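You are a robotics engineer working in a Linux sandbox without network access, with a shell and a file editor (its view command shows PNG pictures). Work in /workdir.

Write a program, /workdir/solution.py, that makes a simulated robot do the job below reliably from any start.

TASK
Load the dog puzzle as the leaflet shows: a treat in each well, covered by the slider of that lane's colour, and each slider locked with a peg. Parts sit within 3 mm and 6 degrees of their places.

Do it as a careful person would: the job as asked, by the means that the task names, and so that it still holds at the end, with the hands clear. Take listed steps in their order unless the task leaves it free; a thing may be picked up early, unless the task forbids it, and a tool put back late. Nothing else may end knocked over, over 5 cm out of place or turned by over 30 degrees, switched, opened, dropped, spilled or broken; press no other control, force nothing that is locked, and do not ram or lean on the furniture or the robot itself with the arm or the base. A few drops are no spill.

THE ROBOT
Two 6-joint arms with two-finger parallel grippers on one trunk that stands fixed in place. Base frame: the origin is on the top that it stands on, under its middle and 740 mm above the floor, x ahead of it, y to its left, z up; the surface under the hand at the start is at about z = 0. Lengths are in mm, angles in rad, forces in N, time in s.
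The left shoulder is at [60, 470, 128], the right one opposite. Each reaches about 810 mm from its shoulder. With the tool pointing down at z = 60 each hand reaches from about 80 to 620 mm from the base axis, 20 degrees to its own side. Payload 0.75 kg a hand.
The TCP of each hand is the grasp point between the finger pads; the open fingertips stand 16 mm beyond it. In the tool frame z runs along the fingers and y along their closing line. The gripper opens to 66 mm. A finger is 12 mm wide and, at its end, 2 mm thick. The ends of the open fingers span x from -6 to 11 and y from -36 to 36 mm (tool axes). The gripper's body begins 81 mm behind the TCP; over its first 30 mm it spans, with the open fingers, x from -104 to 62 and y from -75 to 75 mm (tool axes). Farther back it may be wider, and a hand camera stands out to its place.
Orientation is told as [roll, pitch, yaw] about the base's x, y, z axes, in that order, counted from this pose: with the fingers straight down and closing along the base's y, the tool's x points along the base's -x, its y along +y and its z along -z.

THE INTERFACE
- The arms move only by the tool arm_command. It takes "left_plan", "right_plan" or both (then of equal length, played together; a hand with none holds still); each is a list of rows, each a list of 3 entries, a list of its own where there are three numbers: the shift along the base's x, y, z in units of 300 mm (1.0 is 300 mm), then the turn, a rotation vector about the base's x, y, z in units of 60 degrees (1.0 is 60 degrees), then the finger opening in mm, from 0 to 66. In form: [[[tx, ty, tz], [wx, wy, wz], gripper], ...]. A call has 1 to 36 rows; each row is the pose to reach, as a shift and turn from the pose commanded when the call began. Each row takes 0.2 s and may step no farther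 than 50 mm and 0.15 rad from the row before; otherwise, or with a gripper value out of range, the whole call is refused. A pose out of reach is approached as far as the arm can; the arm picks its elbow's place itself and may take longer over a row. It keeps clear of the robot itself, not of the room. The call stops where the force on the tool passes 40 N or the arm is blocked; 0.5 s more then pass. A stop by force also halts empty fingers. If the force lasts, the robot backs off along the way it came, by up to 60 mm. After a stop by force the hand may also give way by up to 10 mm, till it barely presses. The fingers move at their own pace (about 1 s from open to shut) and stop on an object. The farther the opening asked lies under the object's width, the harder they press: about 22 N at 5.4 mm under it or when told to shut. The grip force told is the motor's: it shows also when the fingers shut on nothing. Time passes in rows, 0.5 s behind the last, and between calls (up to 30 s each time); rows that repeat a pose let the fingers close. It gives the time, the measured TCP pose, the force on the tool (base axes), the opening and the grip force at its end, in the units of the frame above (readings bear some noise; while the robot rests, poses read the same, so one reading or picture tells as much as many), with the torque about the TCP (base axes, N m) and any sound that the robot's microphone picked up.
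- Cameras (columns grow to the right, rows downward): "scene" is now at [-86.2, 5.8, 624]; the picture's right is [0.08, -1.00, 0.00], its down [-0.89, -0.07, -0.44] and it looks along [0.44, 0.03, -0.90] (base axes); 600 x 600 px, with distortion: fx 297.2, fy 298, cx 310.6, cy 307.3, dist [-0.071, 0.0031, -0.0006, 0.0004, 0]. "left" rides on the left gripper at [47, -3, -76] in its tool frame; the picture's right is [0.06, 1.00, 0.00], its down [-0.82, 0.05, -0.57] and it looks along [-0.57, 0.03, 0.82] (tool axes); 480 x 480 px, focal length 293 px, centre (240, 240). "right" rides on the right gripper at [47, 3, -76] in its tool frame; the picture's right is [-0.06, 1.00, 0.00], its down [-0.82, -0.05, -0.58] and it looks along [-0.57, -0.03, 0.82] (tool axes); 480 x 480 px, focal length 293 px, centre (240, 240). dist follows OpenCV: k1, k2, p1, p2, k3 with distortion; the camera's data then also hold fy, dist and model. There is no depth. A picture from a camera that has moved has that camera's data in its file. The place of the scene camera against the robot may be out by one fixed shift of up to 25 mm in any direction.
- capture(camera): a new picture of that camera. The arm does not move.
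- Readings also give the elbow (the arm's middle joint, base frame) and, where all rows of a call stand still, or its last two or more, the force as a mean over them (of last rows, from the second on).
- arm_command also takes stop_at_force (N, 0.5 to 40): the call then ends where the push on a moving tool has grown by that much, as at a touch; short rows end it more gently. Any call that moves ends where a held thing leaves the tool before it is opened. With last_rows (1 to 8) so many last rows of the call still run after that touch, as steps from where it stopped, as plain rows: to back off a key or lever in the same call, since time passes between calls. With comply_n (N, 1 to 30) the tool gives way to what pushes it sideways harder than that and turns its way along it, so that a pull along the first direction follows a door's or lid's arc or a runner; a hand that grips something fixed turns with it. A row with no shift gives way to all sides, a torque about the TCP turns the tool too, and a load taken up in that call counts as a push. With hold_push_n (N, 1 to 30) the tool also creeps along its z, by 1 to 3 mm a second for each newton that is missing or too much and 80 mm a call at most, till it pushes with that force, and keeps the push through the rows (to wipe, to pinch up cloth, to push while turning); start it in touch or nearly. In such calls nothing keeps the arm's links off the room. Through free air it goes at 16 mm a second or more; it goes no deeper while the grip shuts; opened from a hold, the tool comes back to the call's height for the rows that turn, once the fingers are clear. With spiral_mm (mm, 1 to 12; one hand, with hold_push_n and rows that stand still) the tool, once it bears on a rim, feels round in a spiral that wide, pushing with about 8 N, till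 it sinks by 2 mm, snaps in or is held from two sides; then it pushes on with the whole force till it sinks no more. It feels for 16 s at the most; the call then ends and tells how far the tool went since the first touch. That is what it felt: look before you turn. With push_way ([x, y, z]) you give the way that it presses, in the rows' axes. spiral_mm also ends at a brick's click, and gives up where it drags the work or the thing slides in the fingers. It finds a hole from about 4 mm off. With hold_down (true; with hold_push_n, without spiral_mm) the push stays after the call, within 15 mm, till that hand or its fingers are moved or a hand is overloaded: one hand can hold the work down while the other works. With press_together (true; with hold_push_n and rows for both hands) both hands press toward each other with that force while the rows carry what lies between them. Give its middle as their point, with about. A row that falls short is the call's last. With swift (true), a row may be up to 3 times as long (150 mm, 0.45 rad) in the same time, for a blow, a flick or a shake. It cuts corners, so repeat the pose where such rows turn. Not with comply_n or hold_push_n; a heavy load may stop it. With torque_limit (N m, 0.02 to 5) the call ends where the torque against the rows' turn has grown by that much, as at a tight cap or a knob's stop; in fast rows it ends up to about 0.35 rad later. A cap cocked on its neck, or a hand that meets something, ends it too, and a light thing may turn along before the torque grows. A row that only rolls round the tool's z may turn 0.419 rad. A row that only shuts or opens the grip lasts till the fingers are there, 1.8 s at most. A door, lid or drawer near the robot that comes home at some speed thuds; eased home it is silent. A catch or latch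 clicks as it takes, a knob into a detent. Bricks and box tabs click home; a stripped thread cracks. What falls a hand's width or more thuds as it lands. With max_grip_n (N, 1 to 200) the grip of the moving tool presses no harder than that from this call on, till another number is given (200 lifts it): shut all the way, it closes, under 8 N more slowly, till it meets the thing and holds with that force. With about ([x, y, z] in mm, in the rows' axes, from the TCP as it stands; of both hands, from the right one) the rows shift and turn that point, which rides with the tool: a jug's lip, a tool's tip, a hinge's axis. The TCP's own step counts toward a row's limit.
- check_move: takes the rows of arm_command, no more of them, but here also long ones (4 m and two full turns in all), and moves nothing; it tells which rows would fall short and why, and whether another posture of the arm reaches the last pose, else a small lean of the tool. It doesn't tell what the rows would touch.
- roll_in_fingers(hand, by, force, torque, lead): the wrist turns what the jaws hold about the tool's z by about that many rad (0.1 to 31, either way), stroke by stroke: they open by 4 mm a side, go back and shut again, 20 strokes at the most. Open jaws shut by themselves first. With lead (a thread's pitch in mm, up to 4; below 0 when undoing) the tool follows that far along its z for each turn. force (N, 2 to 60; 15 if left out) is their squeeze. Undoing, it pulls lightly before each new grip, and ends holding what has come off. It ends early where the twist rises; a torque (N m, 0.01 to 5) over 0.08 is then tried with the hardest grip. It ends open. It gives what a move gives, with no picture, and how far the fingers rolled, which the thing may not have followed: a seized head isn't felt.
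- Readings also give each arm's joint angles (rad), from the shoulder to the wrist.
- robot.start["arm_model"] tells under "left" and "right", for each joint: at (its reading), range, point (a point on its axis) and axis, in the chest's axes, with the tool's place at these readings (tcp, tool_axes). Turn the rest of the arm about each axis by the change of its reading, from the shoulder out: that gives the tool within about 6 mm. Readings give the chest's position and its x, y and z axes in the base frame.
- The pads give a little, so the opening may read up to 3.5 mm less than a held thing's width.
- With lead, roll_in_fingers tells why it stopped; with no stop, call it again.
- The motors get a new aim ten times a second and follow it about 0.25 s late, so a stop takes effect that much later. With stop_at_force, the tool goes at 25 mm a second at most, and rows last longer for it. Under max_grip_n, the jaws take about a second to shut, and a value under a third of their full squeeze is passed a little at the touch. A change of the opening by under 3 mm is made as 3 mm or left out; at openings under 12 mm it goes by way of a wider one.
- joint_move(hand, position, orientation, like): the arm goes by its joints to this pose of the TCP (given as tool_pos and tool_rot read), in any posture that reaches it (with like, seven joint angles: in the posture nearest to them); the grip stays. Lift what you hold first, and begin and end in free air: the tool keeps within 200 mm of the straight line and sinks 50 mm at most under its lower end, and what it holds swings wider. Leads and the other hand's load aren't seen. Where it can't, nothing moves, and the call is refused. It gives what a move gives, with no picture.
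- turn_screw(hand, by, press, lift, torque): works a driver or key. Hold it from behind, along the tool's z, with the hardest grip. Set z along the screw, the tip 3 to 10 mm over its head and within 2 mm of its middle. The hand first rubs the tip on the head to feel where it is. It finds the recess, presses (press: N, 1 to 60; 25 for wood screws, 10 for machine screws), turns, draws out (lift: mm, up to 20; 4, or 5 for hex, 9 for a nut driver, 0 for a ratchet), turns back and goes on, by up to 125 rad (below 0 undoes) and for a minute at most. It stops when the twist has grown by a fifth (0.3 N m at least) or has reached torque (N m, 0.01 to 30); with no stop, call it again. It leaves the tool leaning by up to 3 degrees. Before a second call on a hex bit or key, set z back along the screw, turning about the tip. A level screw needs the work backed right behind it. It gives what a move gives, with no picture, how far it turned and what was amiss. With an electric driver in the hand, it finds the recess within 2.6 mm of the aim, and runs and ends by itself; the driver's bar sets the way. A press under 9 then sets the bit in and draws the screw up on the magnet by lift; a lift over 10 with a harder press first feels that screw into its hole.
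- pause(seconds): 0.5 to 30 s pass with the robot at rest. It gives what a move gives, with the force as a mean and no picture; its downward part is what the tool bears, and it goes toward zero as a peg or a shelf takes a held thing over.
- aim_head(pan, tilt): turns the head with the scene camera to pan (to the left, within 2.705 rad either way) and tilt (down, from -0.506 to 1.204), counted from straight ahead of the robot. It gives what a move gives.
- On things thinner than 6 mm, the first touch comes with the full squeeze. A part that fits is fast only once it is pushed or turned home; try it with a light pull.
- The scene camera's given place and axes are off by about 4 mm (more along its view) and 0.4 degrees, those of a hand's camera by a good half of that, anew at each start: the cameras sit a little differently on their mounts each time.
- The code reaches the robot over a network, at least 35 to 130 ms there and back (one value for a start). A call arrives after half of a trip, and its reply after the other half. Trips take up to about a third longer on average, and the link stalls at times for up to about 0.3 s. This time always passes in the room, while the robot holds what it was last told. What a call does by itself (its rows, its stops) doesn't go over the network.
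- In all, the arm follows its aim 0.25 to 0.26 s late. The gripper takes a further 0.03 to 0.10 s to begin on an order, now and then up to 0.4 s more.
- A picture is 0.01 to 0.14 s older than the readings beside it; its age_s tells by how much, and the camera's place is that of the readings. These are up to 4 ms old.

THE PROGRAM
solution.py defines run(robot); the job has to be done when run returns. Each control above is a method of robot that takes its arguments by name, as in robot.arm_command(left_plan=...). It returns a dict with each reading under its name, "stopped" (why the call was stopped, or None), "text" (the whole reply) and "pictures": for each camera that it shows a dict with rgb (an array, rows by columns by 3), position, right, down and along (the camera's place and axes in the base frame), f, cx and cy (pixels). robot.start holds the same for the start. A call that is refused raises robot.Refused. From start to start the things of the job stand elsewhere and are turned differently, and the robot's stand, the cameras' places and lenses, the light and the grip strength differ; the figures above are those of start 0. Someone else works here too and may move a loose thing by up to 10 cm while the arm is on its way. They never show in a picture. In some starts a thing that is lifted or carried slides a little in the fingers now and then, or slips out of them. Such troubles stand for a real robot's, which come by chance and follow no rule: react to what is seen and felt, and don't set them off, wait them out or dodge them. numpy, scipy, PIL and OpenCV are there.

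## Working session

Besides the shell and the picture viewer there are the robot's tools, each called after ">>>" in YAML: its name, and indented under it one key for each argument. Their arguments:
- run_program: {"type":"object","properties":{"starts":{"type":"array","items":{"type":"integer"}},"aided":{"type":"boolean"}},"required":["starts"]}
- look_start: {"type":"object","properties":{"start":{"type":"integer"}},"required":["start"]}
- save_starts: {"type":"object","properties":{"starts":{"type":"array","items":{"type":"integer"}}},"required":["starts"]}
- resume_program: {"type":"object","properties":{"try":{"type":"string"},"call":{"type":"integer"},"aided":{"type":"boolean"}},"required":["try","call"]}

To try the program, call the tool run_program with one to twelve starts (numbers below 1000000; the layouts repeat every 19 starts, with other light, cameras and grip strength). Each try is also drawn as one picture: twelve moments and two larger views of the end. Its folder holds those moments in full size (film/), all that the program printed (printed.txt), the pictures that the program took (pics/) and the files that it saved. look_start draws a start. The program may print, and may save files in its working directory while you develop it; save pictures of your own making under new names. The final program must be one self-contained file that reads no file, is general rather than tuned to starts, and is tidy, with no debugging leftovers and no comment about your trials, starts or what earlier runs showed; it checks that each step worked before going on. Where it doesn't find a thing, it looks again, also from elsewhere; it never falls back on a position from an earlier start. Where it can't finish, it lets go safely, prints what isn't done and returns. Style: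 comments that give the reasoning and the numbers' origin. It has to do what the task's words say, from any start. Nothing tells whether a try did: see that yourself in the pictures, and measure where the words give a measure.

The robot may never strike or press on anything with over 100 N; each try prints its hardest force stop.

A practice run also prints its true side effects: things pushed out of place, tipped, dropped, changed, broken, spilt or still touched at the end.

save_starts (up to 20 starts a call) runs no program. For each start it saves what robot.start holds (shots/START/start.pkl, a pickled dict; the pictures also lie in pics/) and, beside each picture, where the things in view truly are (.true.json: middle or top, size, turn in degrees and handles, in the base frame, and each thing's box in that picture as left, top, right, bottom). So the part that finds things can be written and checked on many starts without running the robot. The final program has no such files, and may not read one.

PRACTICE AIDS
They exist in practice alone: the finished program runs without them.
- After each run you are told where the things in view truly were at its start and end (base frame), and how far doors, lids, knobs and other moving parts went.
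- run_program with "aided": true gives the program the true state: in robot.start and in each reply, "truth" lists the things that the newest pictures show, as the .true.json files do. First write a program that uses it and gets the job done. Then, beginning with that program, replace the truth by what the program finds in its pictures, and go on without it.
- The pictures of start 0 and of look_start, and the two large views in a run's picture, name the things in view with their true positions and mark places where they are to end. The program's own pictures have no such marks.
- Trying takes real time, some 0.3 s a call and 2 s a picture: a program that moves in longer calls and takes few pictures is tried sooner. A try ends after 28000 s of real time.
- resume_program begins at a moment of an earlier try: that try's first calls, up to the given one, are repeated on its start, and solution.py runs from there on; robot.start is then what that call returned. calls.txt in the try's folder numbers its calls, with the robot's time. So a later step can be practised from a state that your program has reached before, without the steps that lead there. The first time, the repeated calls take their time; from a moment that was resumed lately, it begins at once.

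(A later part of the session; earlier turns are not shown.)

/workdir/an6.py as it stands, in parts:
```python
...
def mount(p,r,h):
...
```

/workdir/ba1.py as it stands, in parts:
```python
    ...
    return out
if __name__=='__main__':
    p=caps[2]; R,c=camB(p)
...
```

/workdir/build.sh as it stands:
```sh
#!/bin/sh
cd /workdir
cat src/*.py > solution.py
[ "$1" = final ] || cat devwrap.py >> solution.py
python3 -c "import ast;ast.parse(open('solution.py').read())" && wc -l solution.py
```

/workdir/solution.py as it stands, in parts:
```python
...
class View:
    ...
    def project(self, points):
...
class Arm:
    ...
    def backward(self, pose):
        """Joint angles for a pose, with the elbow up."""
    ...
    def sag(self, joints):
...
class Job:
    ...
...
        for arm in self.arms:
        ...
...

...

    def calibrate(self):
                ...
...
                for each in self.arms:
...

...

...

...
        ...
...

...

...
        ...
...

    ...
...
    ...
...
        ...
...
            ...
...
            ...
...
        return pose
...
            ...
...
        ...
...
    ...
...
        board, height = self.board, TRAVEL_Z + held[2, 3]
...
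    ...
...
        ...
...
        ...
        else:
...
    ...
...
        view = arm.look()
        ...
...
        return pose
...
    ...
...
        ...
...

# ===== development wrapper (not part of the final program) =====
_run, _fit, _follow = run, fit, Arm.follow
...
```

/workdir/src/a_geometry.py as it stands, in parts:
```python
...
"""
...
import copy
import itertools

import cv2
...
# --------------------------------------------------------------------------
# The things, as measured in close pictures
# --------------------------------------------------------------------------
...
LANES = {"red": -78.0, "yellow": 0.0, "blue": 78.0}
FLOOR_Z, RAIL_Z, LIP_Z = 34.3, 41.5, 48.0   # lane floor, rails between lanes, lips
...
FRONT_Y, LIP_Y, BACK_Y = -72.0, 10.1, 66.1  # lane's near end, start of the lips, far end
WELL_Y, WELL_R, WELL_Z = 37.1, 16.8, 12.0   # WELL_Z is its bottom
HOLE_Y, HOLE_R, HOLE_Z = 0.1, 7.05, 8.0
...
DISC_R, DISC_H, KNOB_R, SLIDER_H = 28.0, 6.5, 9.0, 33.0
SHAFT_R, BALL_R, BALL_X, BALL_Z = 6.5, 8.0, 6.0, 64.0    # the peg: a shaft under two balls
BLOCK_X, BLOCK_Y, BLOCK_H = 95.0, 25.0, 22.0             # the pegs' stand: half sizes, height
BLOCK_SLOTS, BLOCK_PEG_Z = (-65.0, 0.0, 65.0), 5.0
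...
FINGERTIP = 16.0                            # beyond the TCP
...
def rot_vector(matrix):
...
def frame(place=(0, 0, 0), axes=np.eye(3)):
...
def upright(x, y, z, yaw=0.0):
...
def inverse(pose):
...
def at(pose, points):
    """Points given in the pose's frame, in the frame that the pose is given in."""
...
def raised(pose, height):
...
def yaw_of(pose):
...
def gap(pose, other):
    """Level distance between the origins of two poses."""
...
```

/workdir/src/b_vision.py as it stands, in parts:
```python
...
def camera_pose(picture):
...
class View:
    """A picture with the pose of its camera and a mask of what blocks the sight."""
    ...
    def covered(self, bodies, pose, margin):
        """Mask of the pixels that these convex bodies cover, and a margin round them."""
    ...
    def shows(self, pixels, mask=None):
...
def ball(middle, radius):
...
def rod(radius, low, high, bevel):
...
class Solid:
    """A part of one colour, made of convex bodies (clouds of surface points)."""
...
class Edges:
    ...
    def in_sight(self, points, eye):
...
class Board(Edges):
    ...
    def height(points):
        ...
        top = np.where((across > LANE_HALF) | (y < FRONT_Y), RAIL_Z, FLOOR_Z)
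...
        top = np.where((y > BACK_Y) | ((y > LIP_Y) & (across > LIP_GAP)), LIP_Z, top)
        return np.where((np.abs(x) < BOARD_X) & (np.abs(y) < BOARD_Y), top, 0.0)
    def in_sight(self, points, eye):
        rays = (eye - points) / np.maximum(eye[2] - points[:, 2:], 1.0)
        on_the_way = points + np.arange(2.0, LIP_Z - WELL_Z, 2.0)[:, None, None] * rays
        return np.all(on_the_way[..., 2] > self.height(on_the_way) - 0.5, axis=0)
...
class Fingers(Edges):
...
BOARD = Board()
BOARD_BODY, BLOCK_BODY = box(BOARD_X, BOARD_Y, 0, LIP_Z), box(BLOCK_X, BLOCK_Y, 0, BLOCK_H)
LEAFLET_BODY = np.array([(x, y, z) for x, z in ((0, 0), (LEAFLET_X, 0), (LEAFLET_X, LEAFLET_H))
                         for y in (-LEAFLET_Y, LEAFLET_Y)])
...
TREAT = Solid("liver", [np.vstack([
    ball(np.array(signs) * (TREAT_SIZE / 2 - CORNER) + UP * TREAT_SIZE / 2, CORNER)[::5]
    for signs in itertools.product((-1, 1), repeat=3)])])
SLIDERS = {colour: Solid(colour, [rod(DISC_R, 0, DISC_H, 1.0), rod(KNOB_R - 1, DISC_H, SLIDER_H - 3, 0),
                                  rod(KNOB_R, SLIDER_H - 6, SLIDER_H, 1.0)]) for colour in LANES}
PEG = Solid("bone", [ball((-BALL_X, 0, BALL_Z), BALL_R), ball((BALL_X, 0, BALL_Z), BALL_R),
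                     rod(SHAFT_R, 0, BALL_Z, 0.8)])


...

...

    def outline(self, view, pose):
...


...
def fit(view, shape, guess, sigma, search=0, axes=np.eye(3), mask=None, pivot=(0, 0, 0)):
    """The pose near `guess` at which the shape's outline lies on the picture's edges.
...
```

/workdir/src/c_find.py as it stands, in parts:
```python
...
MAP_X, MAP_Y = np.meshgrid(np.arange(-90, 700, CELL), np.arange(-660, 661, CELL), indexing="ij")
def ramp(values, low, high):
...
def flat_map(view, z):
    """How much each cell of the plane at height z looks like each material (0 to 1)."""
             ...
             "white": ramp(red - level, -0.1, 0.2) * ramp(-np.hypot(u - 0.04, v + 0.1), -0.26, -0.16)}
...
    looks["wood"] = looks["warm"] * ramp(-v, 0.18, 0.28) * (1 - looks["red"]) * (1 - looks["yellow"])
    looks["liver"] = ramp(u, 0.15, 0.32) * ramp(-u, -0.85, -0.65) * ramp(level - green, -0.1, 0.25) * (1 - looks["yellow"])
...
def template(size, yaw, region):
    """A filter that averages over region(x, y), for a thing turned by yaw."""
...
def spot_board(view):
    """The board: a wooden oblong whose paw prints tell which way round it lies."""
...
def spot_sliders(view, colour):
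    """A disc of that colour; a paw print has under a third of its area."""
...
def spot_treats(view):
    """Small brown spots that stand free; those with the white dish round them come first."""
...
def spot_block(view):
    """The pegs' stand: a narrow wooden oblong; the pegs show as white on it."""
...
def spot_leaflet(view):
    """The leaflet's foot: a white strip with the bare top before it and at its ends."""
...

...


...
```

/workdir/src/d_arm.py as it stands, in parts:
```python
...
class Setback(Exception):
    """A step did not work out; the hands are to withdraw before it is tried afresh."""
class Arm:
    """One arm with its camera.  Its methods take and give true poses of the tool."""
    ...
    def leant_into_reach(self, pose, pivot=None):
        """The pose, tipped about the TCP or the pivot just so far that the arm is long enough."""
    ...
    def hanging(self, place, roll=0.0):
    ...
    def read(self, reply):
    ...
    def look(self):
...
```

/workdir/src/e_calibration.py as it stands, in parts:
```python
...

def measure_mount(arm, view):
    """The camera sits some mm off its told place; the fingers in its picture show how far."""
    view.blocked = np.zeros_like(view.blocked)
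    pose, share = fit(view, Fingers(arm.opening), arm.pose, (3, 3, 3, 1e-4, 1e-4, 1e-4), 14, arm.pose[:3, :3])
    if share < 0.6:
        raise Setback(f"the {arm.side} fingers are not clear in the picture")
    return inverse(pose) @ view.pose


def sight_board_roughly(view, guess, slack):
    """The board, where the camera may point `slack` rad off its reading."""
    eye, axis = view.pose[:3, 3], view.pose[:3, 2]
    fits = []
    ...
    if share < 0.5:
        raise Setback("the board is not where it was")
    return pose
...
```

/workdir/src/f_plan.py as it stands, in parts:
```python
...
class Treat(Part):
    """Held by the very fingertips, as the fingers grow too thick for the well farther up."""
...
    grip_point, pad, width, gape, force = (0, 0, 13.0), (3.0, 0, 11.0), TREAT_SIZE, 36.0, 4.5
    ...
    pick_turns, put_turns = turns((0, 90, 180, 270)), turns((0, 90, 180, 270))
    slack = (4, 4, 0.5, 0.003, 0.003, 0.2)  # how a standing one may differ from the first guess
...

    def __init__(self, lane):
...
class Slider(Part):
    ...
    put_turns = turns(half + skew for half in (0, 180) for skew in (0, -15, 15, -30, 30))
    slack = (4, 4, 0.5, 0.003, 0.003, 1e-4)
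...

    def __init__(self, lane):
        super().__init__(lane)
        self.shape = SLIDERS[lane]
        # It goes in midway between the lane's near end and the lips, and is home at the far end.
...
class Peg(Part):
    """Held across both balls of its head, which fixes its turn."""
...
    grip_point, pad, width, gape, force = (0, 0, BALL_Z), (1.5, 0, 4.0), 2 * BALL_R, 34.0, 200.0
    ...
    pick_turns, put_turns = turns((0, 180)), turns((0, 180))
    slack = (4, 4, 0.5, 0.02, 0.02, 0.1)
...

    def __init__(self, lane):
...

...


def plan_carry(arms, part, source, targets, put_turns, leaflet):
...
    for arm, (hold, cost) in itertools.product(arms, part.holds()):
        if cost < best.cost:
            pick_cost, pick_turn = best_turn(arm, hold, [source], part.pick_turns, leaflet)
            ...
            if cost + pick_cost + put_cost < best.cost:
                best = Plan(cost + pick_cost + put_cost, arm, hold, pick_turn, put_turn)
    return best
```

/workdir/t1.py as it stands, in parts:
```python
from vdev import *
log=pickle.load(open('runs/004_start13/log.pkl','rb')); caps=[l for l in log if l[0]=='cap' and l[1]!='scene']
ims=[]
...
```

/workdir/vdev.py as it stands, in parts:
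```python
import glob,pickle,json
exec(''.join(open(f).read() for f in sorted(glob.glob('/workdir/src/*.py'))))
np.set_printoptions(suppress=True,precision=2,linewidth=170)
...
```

```bash
cd /workdir && python3 - <<'EOF'
p='src/b_vision.py'; s=open(p).read()
s=s.replace('''        top = np.where((y > BACK_Y) |''','''        top = np.where(np.hypot(across, y - WELL_Y) < WELL_R, WELL_Z, top)
        top = np.where((y > BACK_Y) |''')
s=s.replace("np.array([2.0, 6.5, 10.0, 13.0])[:, None, None]","np.arange(2.0, LIP_Z - WELL_Z, 2.0)[:, None, None]")
s=s[:s.index('HEAD = [')]+'''PEG = Solid("bone", [ball((-BALL_X, 0, BALL_Z), BALL_R), ball((BALL_X, 0, BALL_Z), BALL_R),
                     rod(SHAFT_R, 0, BALL_Z, 0.8)])


class Seated:
    """A part of which only so much shows as the board, or the pegs' stand, leaves in sight."""

    def __init__(self, shape, board, sunk_to=0.0):
        self.shape, self.to_board, self.sunk_to = shape, inverse(board), sunk_to

    def outline(self, view, pose):
        points, normals, contrast = self.shape.outline(view, pose)
        seen = BOARD.in_sight(at(self.to_board, points), at(self.to_board, view.pose[:3, 3]))
        seen &= points[:, 2] > self.sunk_to - 2
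        return points[seen], normals[seen], contrast[seen]
'''+s[s.index('\n\n# ----',s.index('SUNK_PEG')):]
open(p,'w').write(s)
p='src/c_find.py'; s=open(p).read()
s=s.replace('''    looks["wood"] =''','''    looks["top"] = ramp(-u, 0.04, 0.09) * ramp(-v, -0.05, 0.02)
    looks["wood"] =''')
s=s.rstrip('\n')+'''


def spot_pegs(view, block):
    """The stand's slots, the whitest first.  The pegs' heads lie across the stand."""
    white = cv2.filter2D(flat_map(view, BALL_Z)["white"], -1, template(12, 0, lambda x, y: np.hypot(x, y) < 10))
    slots = [block @ upright(x, 0, BLOCK_PEG_Z, np.pi / 2) for x in BLOCK_SLOTS]
    return sorted(slots, key=lambda slot: -white[np.hypot(MAP_X - slot[0, 3], MAP_Y - slot[1, 3]) < 12].max())


def bare_places(view, radius):
    """Places (x, y) round which the picture shows nothing but the green top."""
    disc = template(radius, 0, lambda x, y: np.hypot(x, y) < radius)
    bare = cv2.filter2D(flat_map(view, 0.0)["top"], -1, disc, borderType=cv2.BORDER_CONSTANT) > 0.96
    return np.column_stack([MAP_X[bare], MAP_Y[bare]])


'''
open(p,'w').write(s)
p='src/f_plan.py'; s=open(p).read()
s=s.replace('kind, shape, standing_shape = "treat", TREAT, TREAT','kind, shape = "treat", TREAT')
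s=s.replace('self.shape = self.standing_shape = SLIDERS','self.shape = SLIDERS')
s=s.replace('kind, shape, standing_shape = "peg", PEG, SUNK_PEG','kind, shape = "peg", PEG')
s=s.replace('''    slack = (4, 4, 0.5, 0.003, 0.003, 0.2)  # how a standing one may differ from the first guess
''','''    slack = (4, 4, 0.5, 0.003, 0.003, 0.2)  # how a standing one may differ from the first guess
    slip = (2, 1, 2, 0.05, 0.05, 0.02)      # and a held one from where it was gripped
    clear = FLOOR_Z + 5                     # height of its underside while it is being aimed
''')
s=s.replace('''    slack = (4, 4, 0.5, 0.003, 0.003, 1e-4)
''','''    slack = (4, 4, 0.5, 0.003, 0.003, 1e-4)
    slip = (2, 2, 2, 0.03, 0.03, 1e-4)
    clear = RAIL_Z + 5
''')
s=s.replace('''    slack = (4, 4, 0.5, 0.02, 0.02, 0.1)
''','''    slack = (4, 4, 0.5, 0.02, 0.02, 0.1)
    slip = (2, 1, 1.5, 0.02, 0.05, 0.02)
    clear = FLOOR_Z + 4
''')
open(p,'w').write(s)
EOF
cat > src/g_job.py <<'EOF'
# --------------------------------------------------------------------------
# The job
# --------------------------------------------------------------------------
TRAVEL_Z = 95.0         # for the lowest point of hand and load: the pegs stand 80 high
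AWKWARD = 2.0           # a plan that costs more is weighed against a hand-over


class Job:
    def __init__(self, robot):
        self.robot = robot
        self.arms = [Arm(robot, side) for side in ("left", "right")]
        self.scene_shift = np.zeros(3)      # true place of the scene camera less the told one
        self.board = self.leaflet = self.block = None
        self.loaded = []                    # the parts that are in their places
        self.misses = []                    # places where a close look found nothing
        self.resting = None                 # where the part in work was left for the other hand

    # ---- looking

    def survey(self):
        """A picture from the head, with the arms out of the way; brings the big things up to date."""
        for arm in self.arms:
            arm.park()
        picture = self.robot.capture(camera="scene")["pictures"]["scene"]
        view = View(picture, frame(self.scene_shift) @ camera_pose(picture))
        for board in spot_board(view):
            if self.board is None or np.abs(at(board, BOARD_MARKS) - at(self.board, BOARD_MARKS)).max() > 6:
                self.board = board
        if self.board is None:
            raise Setback("the board is not in sight")
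        self.leaflet = next(iter(spot_leaflet(view)), self.leaflet)
        self.block = None
        self.block = next(iter(spot_block(self.table_part(view))), None)
        return view

    def table_part(self, view):
        """The view without the big things, whose colours could pass for a part's."""
        view = copy.copy(view)
        for body, pose in ((BOARD_BODY, self.board), (LEAFLET_BODY, self.leaflet), (BLOCK_BODY, self.block)):
            if pose is not None:
                view.blocked = view.blocked | view.covered([body], pose, 2)
        return view

    def calibrate(self):
        self.survey()
        seen_from_head, board, sightings = self.board, self.board, []
        for arm in self.arms:
            middle = np.r_[board[:2, 3], FLOOR_Z]
            for count, (roll, distance) in enumerate(((0, 260), (0.9, 220), (-0.9, 220), (0, 190))):
                goal = arm.hanging(middle, roll)
                goal[:3, 3] = middle - goal[:3, :3] @ at(arm.mount, (0, -0.1 * distance, distance))
                arm.travel(arm.leant_into_reach(goal, middle), 130)
                view = arm.look()
                seen = inverse(view.pose) @ sight_board_roughly(view, board, 0.03 if count else 0.1)
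                if count == 0:
                    arm.mount = measure_mount(arm, view)
                sightings.append((arm, arm.joints, seen))
                errors, board, misfit = solve_zero_errors(self.arms, sightings, seen_from_head)
                if misfit > 1.2:
                    raise Setback("the views of the board disagree")
                for each in self.arms:
                    each.zero_errors = errors[each]
            arm.park()
        self.board = board
        self.scene_shift = self.scene_shift + (board - seen_from_head)[:3, 3]

    def sight_board(self, view, others=(), search=6):
        """The board as this view shows it, so that what is measured in the same view relates to it exactly."""
        mask = np.zeros_like(view.blocked)
        for shape, pose in [(part.shape, self.board @ part.stations[-1]) for part in self.loaded] + list(others):
            mask |= view.covered(shape.bodies, pose, 3)
        eye = at(inverse(self.board), view.pose[:3, 3])
        board, share = fit(view, BOARD, self.board, (4, 4, 1, 0.005, 0.005, 0.02), search, mask=mask,
                           pivot=(*eye[:2], FLOOR_Z))
        if share < 0.45:
            raise Setback("the board is not where it was")
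        self.board = upright(*board[:2, 3], 0, yaw_of(board))
        return board

    def spot(self, part, view):
        """Rough poses of the loose parts of this kind that the view shows."""
        if isinstance(part, Treat):
            return spot_treats(self.table_part(view))
        if isinstance(part, Slider):
            return spot_sliders(self.table_part(view), part.lane)
        return [] if self.block is None else spot_pegs(view, self.block)

    def find(self, part, view):
        guesses = ([] if self.resting is None else [self.resting]) + self.spot(part, view)
        for guess in guesses:
            if all(gap(guess, miss) > 15 for miss in self.misses):
                return guess
        self.misses = []
        raise Setback(f"no loose {part.kind} is in sight")

    def sight_part(self, view, part, guess, search, spins=(0,)):
        """The exact pose of a part that stands near the guess, or None."""
        in_block = isinstance(part, Peg) and guess[2, 3] < HOLE_Z - 1
        shape = Seated(part.shape, self.board, BLOCK_H + 2 if in_block else 0.0)
        pose, share = max((fit(view, shape, guess @ spin, part.slack, search, pivot=part.grip_point)
                           for spin in turns(spins)), key=lambda found: found[1])
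        return pose if share > 0.5 else None

    def sight_held(self, arm, view, part, held):
        """The part's pose in the tool frame; it may have slid since it was last seen."""
        guess = arm.pose @ held
        pose, share = fit(view, part.shape, guess, part.slip, 8, guess[:3, :3], pivot=part.grip_point)
        if share < 0.4:
            raise Setback(f"the {part.kind} does not show between the fingers")
        return inverse(arm.pose) @ pose

    # ---- fetching

    def resting_place(self, part, view):
        """A place that both arms reach, for one to leave the part there for the other."""
        if isinstance(part, Peg):
            taken = [other.lane for other in self.loaded + [part] if isinstance(other, Peg)]
            places = [self.board @ Peg(lane).stations[0] for lane in LANES if lane not in taken]
        else:
            places = [upright(x, y, 0) for x, y in bare_places(view, DISC_R + 20) if np.hypot(x, y) > 150]
        return min(places, default=None,
                   key=lambda place: max(np.linalg.norm(place[:3, 3] - arm.shoulder) for arm in self.arms))

    def plan(self, part, source, rest):
        """The next leg for the part: to its place if that can be done well, else to the resting place."""
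        stations = [self.board @ station for station in part.stations]
        direct = plan_carry(self.arms, part, source, stations, part.put_turns, self.leaflet)
        if direct.cost > AWKWARD and rest is not None and gap(source, rest) > 30:
            first = plan_carry(self.arms, part, source, [rest], part.pick_turns, self.leaflet)
            second = plan_carry(self.arms, part, rest, stations, part.put_turns, self.leaflet)
            if first.cost + second.cost + 1 < direct.cost:
                return first, rest
        if direct.arm is None:
            raise Setback(f"no arm can bring the {part.kind} to its place")
        return direct, None

    def look_closely(self, part, guess):
        """Measure the part from above with the hand that reaches it best."""
        _, arm, hold, turn, _ = plan_carry(self.arms, part, guess, [guess], part.pick_turns, self.leaflet)
        if arm is None:
            self.misses.append(guess)
            raise Setback(f"the {part.kind} is out of reach")
        arm.order = part.gape
        over = guess @ turn @ hold
        arm.travel(raised(over, max(TRAVEL_Z + FINGERTIP - over[2, 3], 45)), TRAVEL_Z + FINGERTIP)
        pose = self.sight_part(arm.look(), part, guess, 26, (0, 30, 60) if isinstance(part, Treat) else (0,))
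        if pose is None:
            self.misses.append(guess)
            raise Setback(f"the {part.kind} is not where it seemed to be")
        return pose

    def pick(self, part, source, plan):
        """Grip the part and lift it clear; gives its pose in the tool frame."""
        arm, hold, source = plan.arm, plan.hold, source @ plan.pick_turn
        for other in set(self.arms) - {arm}:
            other.park()
        arm.order = part.gape
        arm.travel(raised(source @ hold, HOVER), TRAVEL_Z + FINGERTIP)
        for _ in range(2):                  # the second look, with the fingers round it, shows that it is still there
            source = self.sight_part(arm.look(), part, source, 8)
            if source is None:
                raise Setback(f"the {part.kind} is no longer there")
            arm.settle(source @ hold, 1.0, step=12)
        arm.grip(0, part.force)
        if not part.width - 4.5 < arm.opening < part.width + 3:
            raise Setback(f"the fingers closed to {arm.opening} mm on the {part.kind}")
        held = inverse(arm.pose) @ source
        held[1, 3] -= at(held, part.grip_point)[1]          # the fingers have centred it
        arm.move(raised(arm.pose, HOVER), step=6)
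        return held

    # ---- placing

    def aim(self, arm, part, held, station):
        """Bring the part just over a station (board frame).  Gives the board and the held pose as last seen."""
        board, height = self.board, TRAVEL_Z - at(held, (0, 0, 0))[2] * held[2, 2]
        for z, tolerance in ((TRAVEL_Z - 20, 2.0), (part.clear, 1.0)):
            goal = raised(board @ station, z - station[2, 3]) @ inverse(held)
            if z > part.clear:
                arm.travel(goal, height)
            else:
                arm.settle(goal, tolerance, held[:3, 3], step=12)
            view = arm.look()
            held = self.sight_held(arm, view, part, held)
            board = self.sight_board(view, [(part.shape, arm.pose @ held)], 16 if z > part.clear else 4)
        return board, held

    def let_go(self, arm, part, opening):
        arm.grip(opening)
        arm.move(arm.leant_into_reach(raised(arm.pose, HOVER + 10)), step=10)

    def lower(self, arm, part, held, seat, play):
        """Let the part down from just over its seat; True if it went in rather than bearing on the rim."""
        over = raised(seat, part.clear - 1.5 - seat[2, 3]) @ inverse(held)
        arm.settle(over, play, held[:3, 3], step=6)
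        goal = raised(over, -9)
        arm.move(goal, step=2)
        short = arm.pose[2, 3] - goal[2, 3]
        print('   lower', part.kind, 'short %.1f' % short, 'tip', at(inverse(seat) @ arm.pose, held[:3, 3]))
        return short < 2.5

    def place(self, arm, part, held, station):
        for _ in range(4):
            board, held = self.aim(arm, part, held, station)
            if self.lower(arm, part, held, board @ station, 0.5):
                break
        else:
            raise Setback(f"the {part.kind} would not go in")
        arm.move(board @ station @ inverse(held), step=3)
        print('   seated', at(inverse(board @ station) @ arm.pose, held[:3, 3]))
        return board, held

    def check(self, arm, part, station):
        """Where the part lies against its station (in the board's axes), or None."""
        view = arm.look()
        board = self.sight_board(view, [(part.shape, self.board @ station)])
        pose, share = fit(view, Seated(part.shape, board), board @ station, (3, 3, 2, 0.05, 0.05, part.slack[5]), 6,
                          pivot=part.grip_point)
        pose = inverse(board) @ pose
        print('   check', part.name, 'share %.2f' % share, (pose - station)[:3, 3], np.degrees(rot_vector(pose[:3, :3] @ station[:3, :3].T)))
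        return pose

    def slide_home(self, arm, part, held, board, turn):
        """Free in the opened fingers, the disc lies flat and follows the lane as one finger pushes its knob."""
        arm.grip(part.width + 10)
        home = board @ part.stations[-1] @ turn @ inverse(held)
        across = home[:3, 1] * np.sign(home[:3, 1] @ board[:3, 1])
        home[:3, 3] += across * (arm.opening / 2 - KNOB_R) + 1.0 * board[:3, 1]
        arm.move(home, step=6)
        self.check(arm, part, part.stations[-1])
        arm.move(frame(-4 * across) @ home, step=4)

    def work_on(self, part):
        view = self.survey()
        source = self.look_closely(part, self.find(part, view))
        plan, rest = self.plan(part, source, self.resting_place(part, view))
        print(part.name, plan.arm.side, 'cost %.1f' % plan.cost, source[:3, 3], 'rest', None if rest is None else rest[:3, 3])
        arm = plan.arm
        held = self.pick(part, source, plan)
        self.resting = None
        if rest is not None:
            if isinstance(part, Peg):
                self.place(arm, part, held, inverse(self.board) @ rest @ plan.put_turn)
            else:
                goal = rest @ plan.put_turn @ inverse(held)
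                arm.travel(raised(goal, 15), TRAVEL_Z + held[2, 3])
                arm.move(goal, step=3)
            self.let_go(arm, part, part.gape)
            self.resting = rest
            return
        board, held = self.place(arm, part, held, part.stations[0] @ plan.put_turn)
        if isinstance(part, Slider):
            self.slide_home(arm, part, held, board, plan.put_turn)
        self.let_go(arm, part, part.width + (5 if isinstance(part, Treat) else 12))
        self.check(arm, part, part.stations[-1])
        self.loaded.append(part)

    def withdraw(self):
        for arm in self.arms:
            arm.grip(40)
            arm.park()

    def run(self):
        self.calibrate()
        for kind in (Treat, Slider, Peg):
            # The lanes farthest from the left arm come first, which keeps a near hole free for a hand-over.
            for part in sorted(map(kind, LANES), key=lambda part: at(self.board, (part.x, 0, 0))[1]):
                for _ in range(3):
                    try:
                        self.work_on(part)
                    except Setback as setback:
                        print("SETBACK", part.name, setback)
                        self.withdraw()
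                    if part in self.loaded:
                        break
        for arm in self.arms:
            arm.park()


def run(robot):
    Job(robot).run()
EOF
python3 - <<'EOF'
p='/workdir/src/a_geometry.py'; s=open(p).read()
s=s.replace('import itertools\n','import collections\nimport copy\nimport itertools\n'); open(p,'w').write(s)
p='/workdir/src/f_plan.py'; s=open(p).read()
s=s.replace('''def plan_carry(arms''','''Plan = collections.namedtuple("Plan", "cost arm hold pick_turn put_turn")


def plan_carry(arms''')
s=s.replace('best = (np.inf, None, None, None, None)','best = Plan(np.inf, None, None, None, None)').replace('best = (cost + pick','best = Plan(cost + pick').replace('best[0]','best.cost')
s=s.replace('"""The cheapest way from the source to the targets: cost, arm, hold, turn at the source, turn at the targets."""','"""The cheapest way to take the part from the source to the targets without a new grip."""')
open(p,'w').write(s)
p='/workdir/src/g_job.py'; s=open(p).read()
s=s.replace("TRAVEL_Z - at(held, (0, 0, 0))[2] * held[2, 2]","TRAVEL_Z + held[2, 3]"); open(p,'w').write(s)
EOF
./build.sh
```

```text
1216 solution.py
```

>>> run_program:
  starts: [17]
  aided: true

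```text
start 17: the program ran to its end; ended at 32 s after 19 calls; force stops 0; side effects: none; picture: runs/007_start17/film.png
truly, at the start (base frame, mm): dog puzzle board middle [223.0, 23.0, 24.0], turned 173.0 degrees; liver treat middle [223.0, 306.0, 13.0], turned -92.0 degrees; red slider middle [291.0, -323.0, 17.0], turned 157.0 degrees; bone peg middle [360.0, 353.0, 41.0], turned -3.0 degrees; liver treat middle [236.0, 247.0, 13.0], turned -72.0 degrees; yellow slider middle [225.0, -185.0, 17.0], turned -71.0 degrees; bone peg middle [357.0, 288.0, 41.0], turned -3.0 degrees; liver treat middle [250.0, 188.0, 13.0], turned -52.0 degrees; blue slider middle [126.0, -313.0, 17.0], turned -4.0 degrees; bone peg middle [353.0, 223.0, 41.0], turned -3.0 degrees; leaflet middle [549.0, 79.0, 133.0], turned -84.0 degrees; treat dish middle [236.0, 247.0, 5.0], turned -77.0 degrees; peg block middle [357.0, 288.0, 11.0], turned -93.0 degrees
truly, at the end (base frame, mm): dog puzzle board middle [223.0, 23.0, 24.0], turned 173.0 degrees; liver treat middle [223.0, 306.0, 13.0], turned -92.0 degrees; red slider middle [291.0, -323.0, 17.0], turned 157.0 degrees; bone peg middle [360.0, 353.0, 41.0], turned -3.0 degrees; liver treat middle [236.0, 247.0, 13.0], turned -72.0 degrees; yellow slider middle [225.0, -185.0, 17.0], turned -71.0 degrees; bone peg middle [357.0, 288.0, 41.0], turned -3.0 degrees; liver treat middle [250.0, 188.0, 13.0], turned -52.0 degrees; blue slider middle [126.0, -313.0, 17.0], turned -4.0 degrees; bone peg middle [353.0, 223.0, 41.0], turned -3.0 degrees; peg block middle [357.0, 288.0, 11.0], turned -93.0 degrees; treat dish middle [236.0, 247.0, 5.0], turned -77.0 degrees; leaflet middle [549.0, 79.0,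 133.0], turned -84.0 degrees
Traceback (most recent call last):
  File "solution.py", line 1213, in run
    _run(_Recorder(robot))
    ~~~~^^^^^^^^^^^^^^^^^^
  File "solution.py", line 1191, in run
    Job(robot).run()
    ~~~~~~~~~~~~~~^^
  File "solution.py", line 1174, in run
    self.calibrate()
    ~~~~~~~~~~~~~~^^
  File "solution.py", line 966, in calibrate
    arm.mount = measure_mount(arm, view)
                ~~~~~~~~~~~~~^^^^^^^^^^^
  File "solution.py", line 762, in measure_mount
    raise Setback(f"the {arm.side} fingers are not clear in the picture")
<run_path>.Setback: the right fingers are not clear in the picture
```

```bash
cd /workdir && cat > replay.py <<'EOF'
"""replay.py RUN : runs that try's own solution.py (or src with SRC=1) against its recorded replies and keeps every fit."""
import sys,os,glob,pickle,json,traceback,io,contextlib
import numpy as np, cv2
import vdev
from vdev import overlay,show
class End(BaseException): pass
class Replay:
    class Refused(Exception): pass
    def __init__(s,log): s.log=log; s.start=log[0][2]; s.i=0; s.warned=False
    def __getattr__(s,name):
        def call(**kw):
            s.i+=1
            if s.i>=len(s.log) or s.log[s.i][0]!=name: raise End(f'replay ends at {s.i} ({name})')
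            r=s.log[s.i][2]
            if isinstance(r,tuple): raise s.Refused(r[1])
            return r
        return call
def load(run,src=False,quiet=True):
    d=glob.glob(f'/workdir/runs/{run}*')[0]
    log=pickle.load(open(d+'/log.pkl','rb'))
    code=''.join(open(f).read() for f in sorted(glob.glob('/workdir/src/*.py'))) if src else open(d+'/solution.py').read().split('# ===== development')[0]
    G={}; exec(code,G); R=Replay(log); fits=[]; moves=[]; f0=G['fit']; m0=G['Arm'].follow; jobs=[]
    def fit(view,shape,guess,sigma,search=0,*a,**k):
        p,sh=f0(view,shape,guess,sigma,search,*a,**k)
        fits.append(dict(i=R.i,view=G['copy'].copy(view),shape=shape,guess=guess,pose=p,share=sh,mask=k.get('mask'),by=sys._getframe(1).f_code.co_name if sys._getframe(1).f_code.co_name[0]!='<' else sys._getframe(2).f_code.co_name)); return p,sh
    def follow(arm,path,*a,**k):
        rec=dict(i0=R.i,side=arm.side,q0=arm.joints,c0=arm.command,goal=path[-1],n=len(path),extra=arm.extra_lag,by=[sys._getframe(j).f_code.co_name for j in (2,3)],ze=arm.zero_errors)
        try: return m0(arm,path,*a,**k)
        finally: rec.update(i=R.i,q=arm.joints,c=arm.command,pose=arm.pose,wanted=arm.backward(path[-1])-arm.zero_errors,sag=arm.sag(arm.joints)); moves.append(rec)
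    G['fit']=fit; G['Arm'].follow=follow; j0=G['Job'].__init__
    def ji(s,*a): j0(s,*a); jobs.append(s)
    G['Job'].__init__=ji
    out=io.StringIO()
    try:
        with contextlib.redirect_stdout(out if quiet else sys.stdout): G['run'](R)
    except End as e: print(e)
    except Exception as e: print('EXC',repr(e),'at',R.i) if quiet else traceback.print_exc()
    return dict(G=G,log=log,fits=fits,moves=moves,job=jobs[0],dir=d)
def pic(f,crop=None,scale=1,label=True):
    v=f['view']; c=None
    if crop:
        pts=f['shape'].outline(v,f['pose'])[0]
        c=(v.project(pts.mean(0) if len(pts) else f['pose'][:3,3]),crop)
    im=overlay(v,[(f['shape'],f['pose'])],scale,f['mask'],flip=v.rgb.shape[0]==480,crop=c)
    cv2.putText(im,'%d %s %.2f'%(f['i'],f['by'],f['share']),(3,14),0,.5,(255,255,0),1)
    return im
if __name__=='__main__':
    D=load(sys.argv[1],bool(os.environ.get('SRC')))
    F=D['fits']
    if len(sys.argv)>2:
        a,b=map(int,sys.argv[2].split(':')); best={}
        for f in F:
            k=(f['i'],f['by'],type(f['shape']).__name__)
            if a<=f['i']<=b and (k not in best or f['share']>best[k]['share']): best[k]=f
        show([pic(f) for f in best.values()],4,size=480)
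    else:
        print(' '.join('%d:%s:%.2f'%(f['i'],f['by'][6:] if f['by'].startswith('sight_') else f['by'],f['share']) for f in F))
EOF
python3 replay.py 007; python3 replay.py 007 0:30
```

```text
EXC Setback('the right fingers are not clear in the picture') at 19
5:spot_board:0.96 8:board_roughly:0.90 8:board_roughly:0.90 8:board_roughly:0.90 8:board_roughly:0.90 8:board_roughly:0.90 8:board_roughly:0.90 8:measure_mount:0.92 10:board_roughly:0.85 10:board_roughly:0.85 10:board_roughly:0.85 10:board_roughly:0.85 10:board_roughly:0.85 10:board_roughly:0.85 13:board_roughly:0.84 13:board_roughly:0.84 13:board_roughly:0.84 13:board_roughly:0.84 13:board_roughly:0.84 13:board_roughly:0.84 15:board_roughly:0.87 15:board_roughly:0.87 15:board_roughly:0.87 15:board_roughly:0.87 15:board_roughly:0.87 15:board_roughly:0.87 19:board_roughly:0.94 19:board_roughly:0.94 19:board_roughly:0.94 19:board_roughly:0.94 19:board_roughly:0.94 19:board_roughly:0.94 19:measure_mount:0.49
EXC Setback('the right fingers are not clear in the picture') at 19
```

View /workdir/v/m.png

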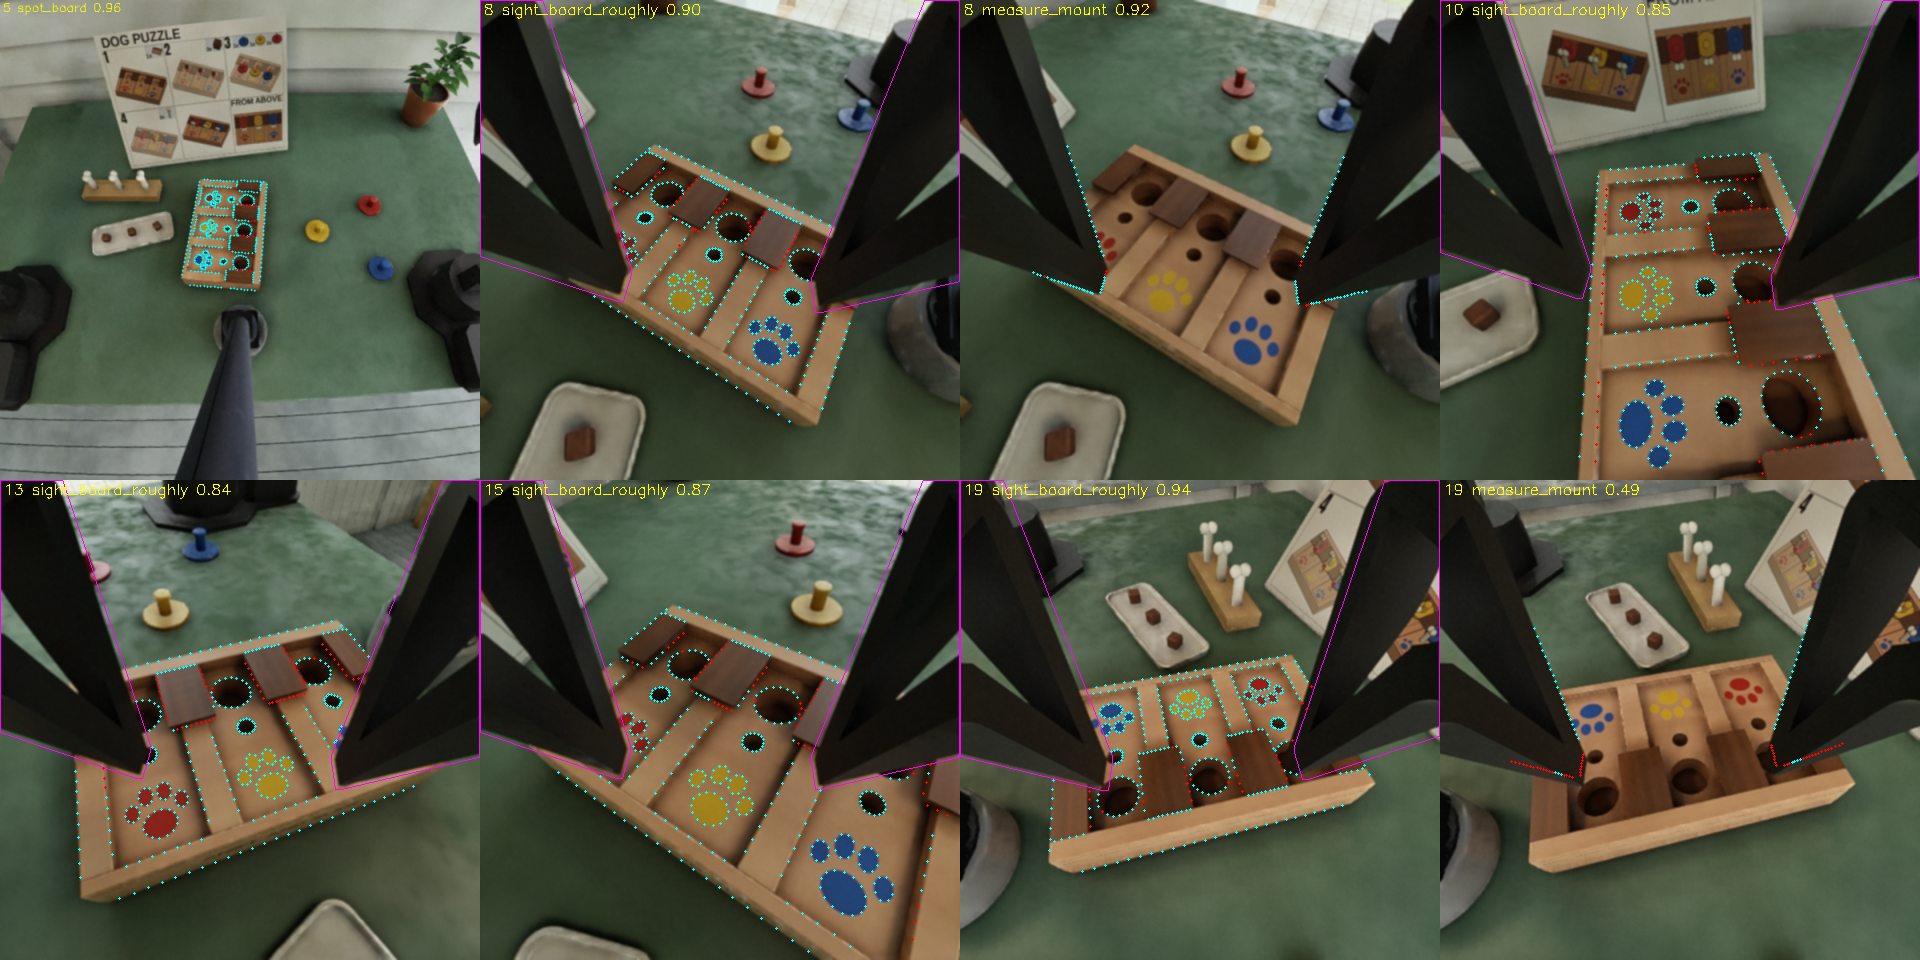

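```bash
cd /workdir && python3 - <<'EOF'
p='src/e_calibration.py'; s=open(p).read()
old=s[s.index('def measure_mount'):s.index('def sight_board_roughly')]
new='''def measure_mount(arm, view):
    """The camera sits some mm off its told place; the fingers in its picture show how far.

    Gives the camera's place in the tool frame, and how clear the fingers' outline was.
    """
    view = copy.copy(view)
    view.blocked = np.zeros_like(view.blocked)
    pose, share = fit(view, Fingers(arm.opening), arm.pose, (3, 3, 3, 1e-4, 1e-4, 1e-4), 14, arm.pose[:3, :3])
    return at(inverse(pose), view.pose[:3, 3]), share


'''
s=s.replace(old,new); open(p,'w').write(s)
p='src/g_job.py'; s=open(p).read()
s=s.replace('''                if count == 0:
                    arm.mount = measure_mount(arm, view)
''','''                mounts.append(measure_mount(arm, view))
                print('mount', *mounts[-1])
                places, shares = map(np.array, zip(*mounts))
                arm.mount = frame(places[shares > shares.max() - 0.08].mean(axis=0), arm.mount[:3, :3])
''').replace("middle = np.r_[board[:2, 3], FLOOR_Z]","middle, mounts = np.r_[board[:2, 3], FLOOR_Z], []")
open(p,'w').write(s)
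EOF
./build.sh
```

```text
1220 solution.py
```

>>> run_program:
  starts: [17]
  aided: true

```text
start 17: the program ran to its end; ended at 480 s after 399 calls; force stops 0; side effects: none; picture: runs/008_start17/film.png
truly, at the start (base frame, mm): dog puzzle board middle [223.0, 23.0, 24.0], turned 173.0 degrees; liver treat middle [223.0, 306.0, 13.0], turned -92.0 degrees; red slider middle [291.0, -323.0, 17.0], turned 157.0 degrees; bone peg middle [360.0, 353.0, 41.0], turned -3.0 degrees; liver treat middle [236.0, 247.0, 13.0], turned -72.0 degrees; yellow slider middle [225.0, -185.0, 17.0], turned -71.0 degrees; bone peg middle [357.0, 288.0, 41.0], turned -3.0 degrees; liver treat middle [250.0, 188.0, 13.0], turned -52.0 degrees; blue slider middle [126.0, -313.0, 17.0], turned -4.0 degrees; bone peg middle [353.0, 223.0, 41.0], turned -3.0 degrees; leaflet middle [549.0, 79.0, 133.0], turned -84.0 degrees; treat dish middle [236.0, 247.0, 5.0], turned -77.0 degrees; peg block middle [357.0, 288.0, 11.0], turned -93.0 degrees
truly, at the end (base frame, mm): dog puzzle board middle [226.0, 20.0, 24.0], turned 172.0 degrees; red slider middle [304.0, 12.0, 51.0], turned -179.0 degrees; bone peg middle [254.0, 41.0, 48.0], turned 46.0 degrees; liver treat middle [300.0, -30.0, 38.0], turned -100.0 degrees; yellow slider middle [221.0, -17.0, 51.0], turned -62.0 degrees; bone peg middle [235.0, 30.0, 46.0], turned -124.0 degrees; liver treat middle [298.0, -48.0, 43.0], turned -24.0 degrees; blue slider middle [145.0, -6.0, 51.0], turned -33.0 degrees; bone peg middle [247.0, -122.0, 8.0], turned 121.0 degrees; peg block middle [357.0, 288.0, 11.0], turned -93.0 degrees; treat dish middle [236.0, 247.0, 5.0], turned -77.0 degrees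; potted coleus middle [600.0, -519.0, 136.0], turned -90.0 degrees
the treat does not show between the fingers
treat in the red lane left cost 0.1 [235.15 245.76   3.64] rest None
SETBACK treat in the red lane the treat does not show between the fingers
treat in the red lane left cost 0.1 [249.5  187.32   3.61] rest None
SETBACK treat in the red lane the treat does not show between the fingers
SETBACK treat in the yellow lane no loose treat is in sight
SETBACK treat in the yellow lane no loose treat is in sight
SETBACK treat in the yellow lane no loose treat is in sight
SETBACK treat in the blue lane no loose treat is in sight
SETBACK treat in the blue lane no loose treat is in sight
SETBACK treat in the blue lane no loose treat is in sight
slider in the red lane right cost 0.1 [ 290.97 -326.41    0.2 ] rest None
   lower slider short 0.4 tip [-0.59 -0.17  1.77]
   seated [0.06 0.4  0.87]
SETBACK slider in the red lane the board is not where it was
SETBACK slider in the red lane no loose slider is in sight
SETBACK slider in the red lane no loose slider is in sight
slider in the yellow lane right cost 0.2 [ 227.7  -187.37    0.66] rest None
   lower slider short -1.1 tip [0.09 0.12 0.51]
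   seated [0.09 0.12 0.61]
   check slider in the yellow lane share 0.62 [-1.42 -1.03 -2.07] [ 1.59 -1.95  0.  ]
   check slider in the yellow lane share 0.70 [-1.77 -1.25 -2.46] [-1.54 -4.54  0.02]
slider in the blue lane right cost 0.4 [ 128.04 -314.85   -0.51] rest None
   lower slider short 1.6 tip [0.36 0.19 3.44]
   seated [0.01 0.23 3.44]
   check slider in the blue lane share 0.89 [-2.05 -0.72  1.37] [0.96 0.72 0.  ]
   check slider in the blue lane share 0.66 [-1.8  -1.01 -2.03] [-0.08 -1.77  0.01]
peg in the red lane left cost 0.3 [354.2  289.32   4.81] rest None
   lower peg short 5.5 tip [-0.05 -1.17 25.  ]
SETBACK peg in the red lane the peg does not show between the fingers
peg in the red lane left cost 0.3 [352.86 223.66   4.87] rest None
SETBACK peg in the red lane the peg does not show between the fingers
peg in the red lane left cost 0.3 [356.95 354.11   4.78] rest None
SETBACK peg in the red lane the peg does not show between the fingers
SETBACK peg in the yellow lane the peg is not where it seemed to be
SETBACK peg in the yellow lane the peg is not where it seemed to be
SETBACK peg in the yellow lane the peg is not where it seemed to be
SETBACK peg in the blue lane no loose peg is in sight
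SETBACK peg in the blue lane the peg is not where it seemed to be
SETBACK peg in the blue lane the peg is not where it seemed to be
```

```bash
cd /workdir; head -12 runs/008_start17/printed.txt; python3 replay.py 008 | tr ' ' '\n' | grep -v roughly | tr '\n' ' '; python3 replay.py 008 34:70
```

```text
mount [ 48.22  -3.16 -75.05] 0.9270833333333334
mount [ 48.25  -3.16 -75.15] 0.9375
mount [ 48.2   -3.21 -74.9 ] 0.8854166666666666
mount [ 48.22  -3.17 -75.02] 0.9479166666666666
mount [ 50.66   2.18 -73.63] 0.4791666666666667
mount [ 49.81   2.18 -78.78] 0.90625
mount [ 49.84   2.16 -78.83] 0.9583333333333334
mount [ 49.79   2.18 -78.84] 0.8125
treat in the red lane left cost 0.2 [220.89 303.89   3.57] rest None
SETBACK treat in the red lane the treat does not show between the fingers
treat in the red lane left cost 0.1 [235.15 245.76   3.64] rest None
SETBACK treat in the red lane the treat does not show between the fingers
5:spot_board:0.95 8:measure_mount:0.93 10:measure_mount:0.94 13:measure_mount:0.89 15:measure_mount:0.95 19:measure_mount:0.48 21:measure_mount:0.91 24:measure_mount:0.96 27:measure_mount:0.81 30:spot_board:0.95 33:part:0.70 33:part:0.65 33:part:0.70 37:part:0.65 39:part:0.83 50:held:0.45 50:board:0.68 56:held:0.37 62:spot_board:0.95 66:part:0.79 66:part:0.79 66:part:0.76 69:part:0.67 75:part:0.83 86:held:0.49 86:board:0.72 90:held:0.37 96:spot_board:0.95 99:part:0.74 99:part:0.71 99:part:0.69 102:part:0.69 104:part:0.80 112:held:0.57 112:board:0.65 118:held:0.35 124:spot_board:0.92 127:spot_board:0.92 130:spot_board:0.92 133:spot_board:0.92 136:spot_board:0.92 139:spot_board:0.92 142:spot_board:0.92 144:part:0.98 147:part:1.00 153:part:0.94 163:held:0.90 163:board:0.72 166:held:0.87 166:board:0.64 176:board:0.37 181:spot_board:0.87 184:spot_board:0.88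 187:spot_board:0.87 191:part:1.00 194:part:1.00 199:part:1.00 206:held:0.93 206:board:0.74 212:held:0.96 212:board:0.77 222:board:0.68 222:check:0.62 226:board:0.78 226:check:0.70 229:spot_board:0.84 231:part:0.98 234:part:0.96 236:part:0.80 247:held:0.94 247:board:0.89 250:held:0.90 250:board:0.88 260:board:0.70 260:check:0.89 264:board:0.80 264:check:0.66 267:spot_board:0.15 267:spot_board:0.13 270:part:1.00 272:part:1.00 276:part:0.85 284:held:0.53 284:board:0.76 290:held:0.42 290:board:0.74 304:held:0.27 309:spot_board:0.14 309:spot_board:0.15 311:part:1.00 313:part:0.98 319:part:0.90 326:held:0.38 331:spot_board:0.15 331:spot_board:0.15 333:part:1.00 335:part:1.00 341:part:0.61 349:held:0.51 349:board:0.69 355:held:0.15 360:spot_board:0.14 360:spot_board:0.14 364:part:0.18 369:spot_board:0.13 369:spot_board:0.13 371:part:0.18 376:spot_board:0.14 376:spot_board:0.14 378:part:0.30 383:spot_board:0.14 383:spot_board:0.14 386:spot_board:0.14 386:spot_board:0.14 388:part:0.18 393:spot_board:0.15 393:spot_board:0.15 395:part:0.18 
```

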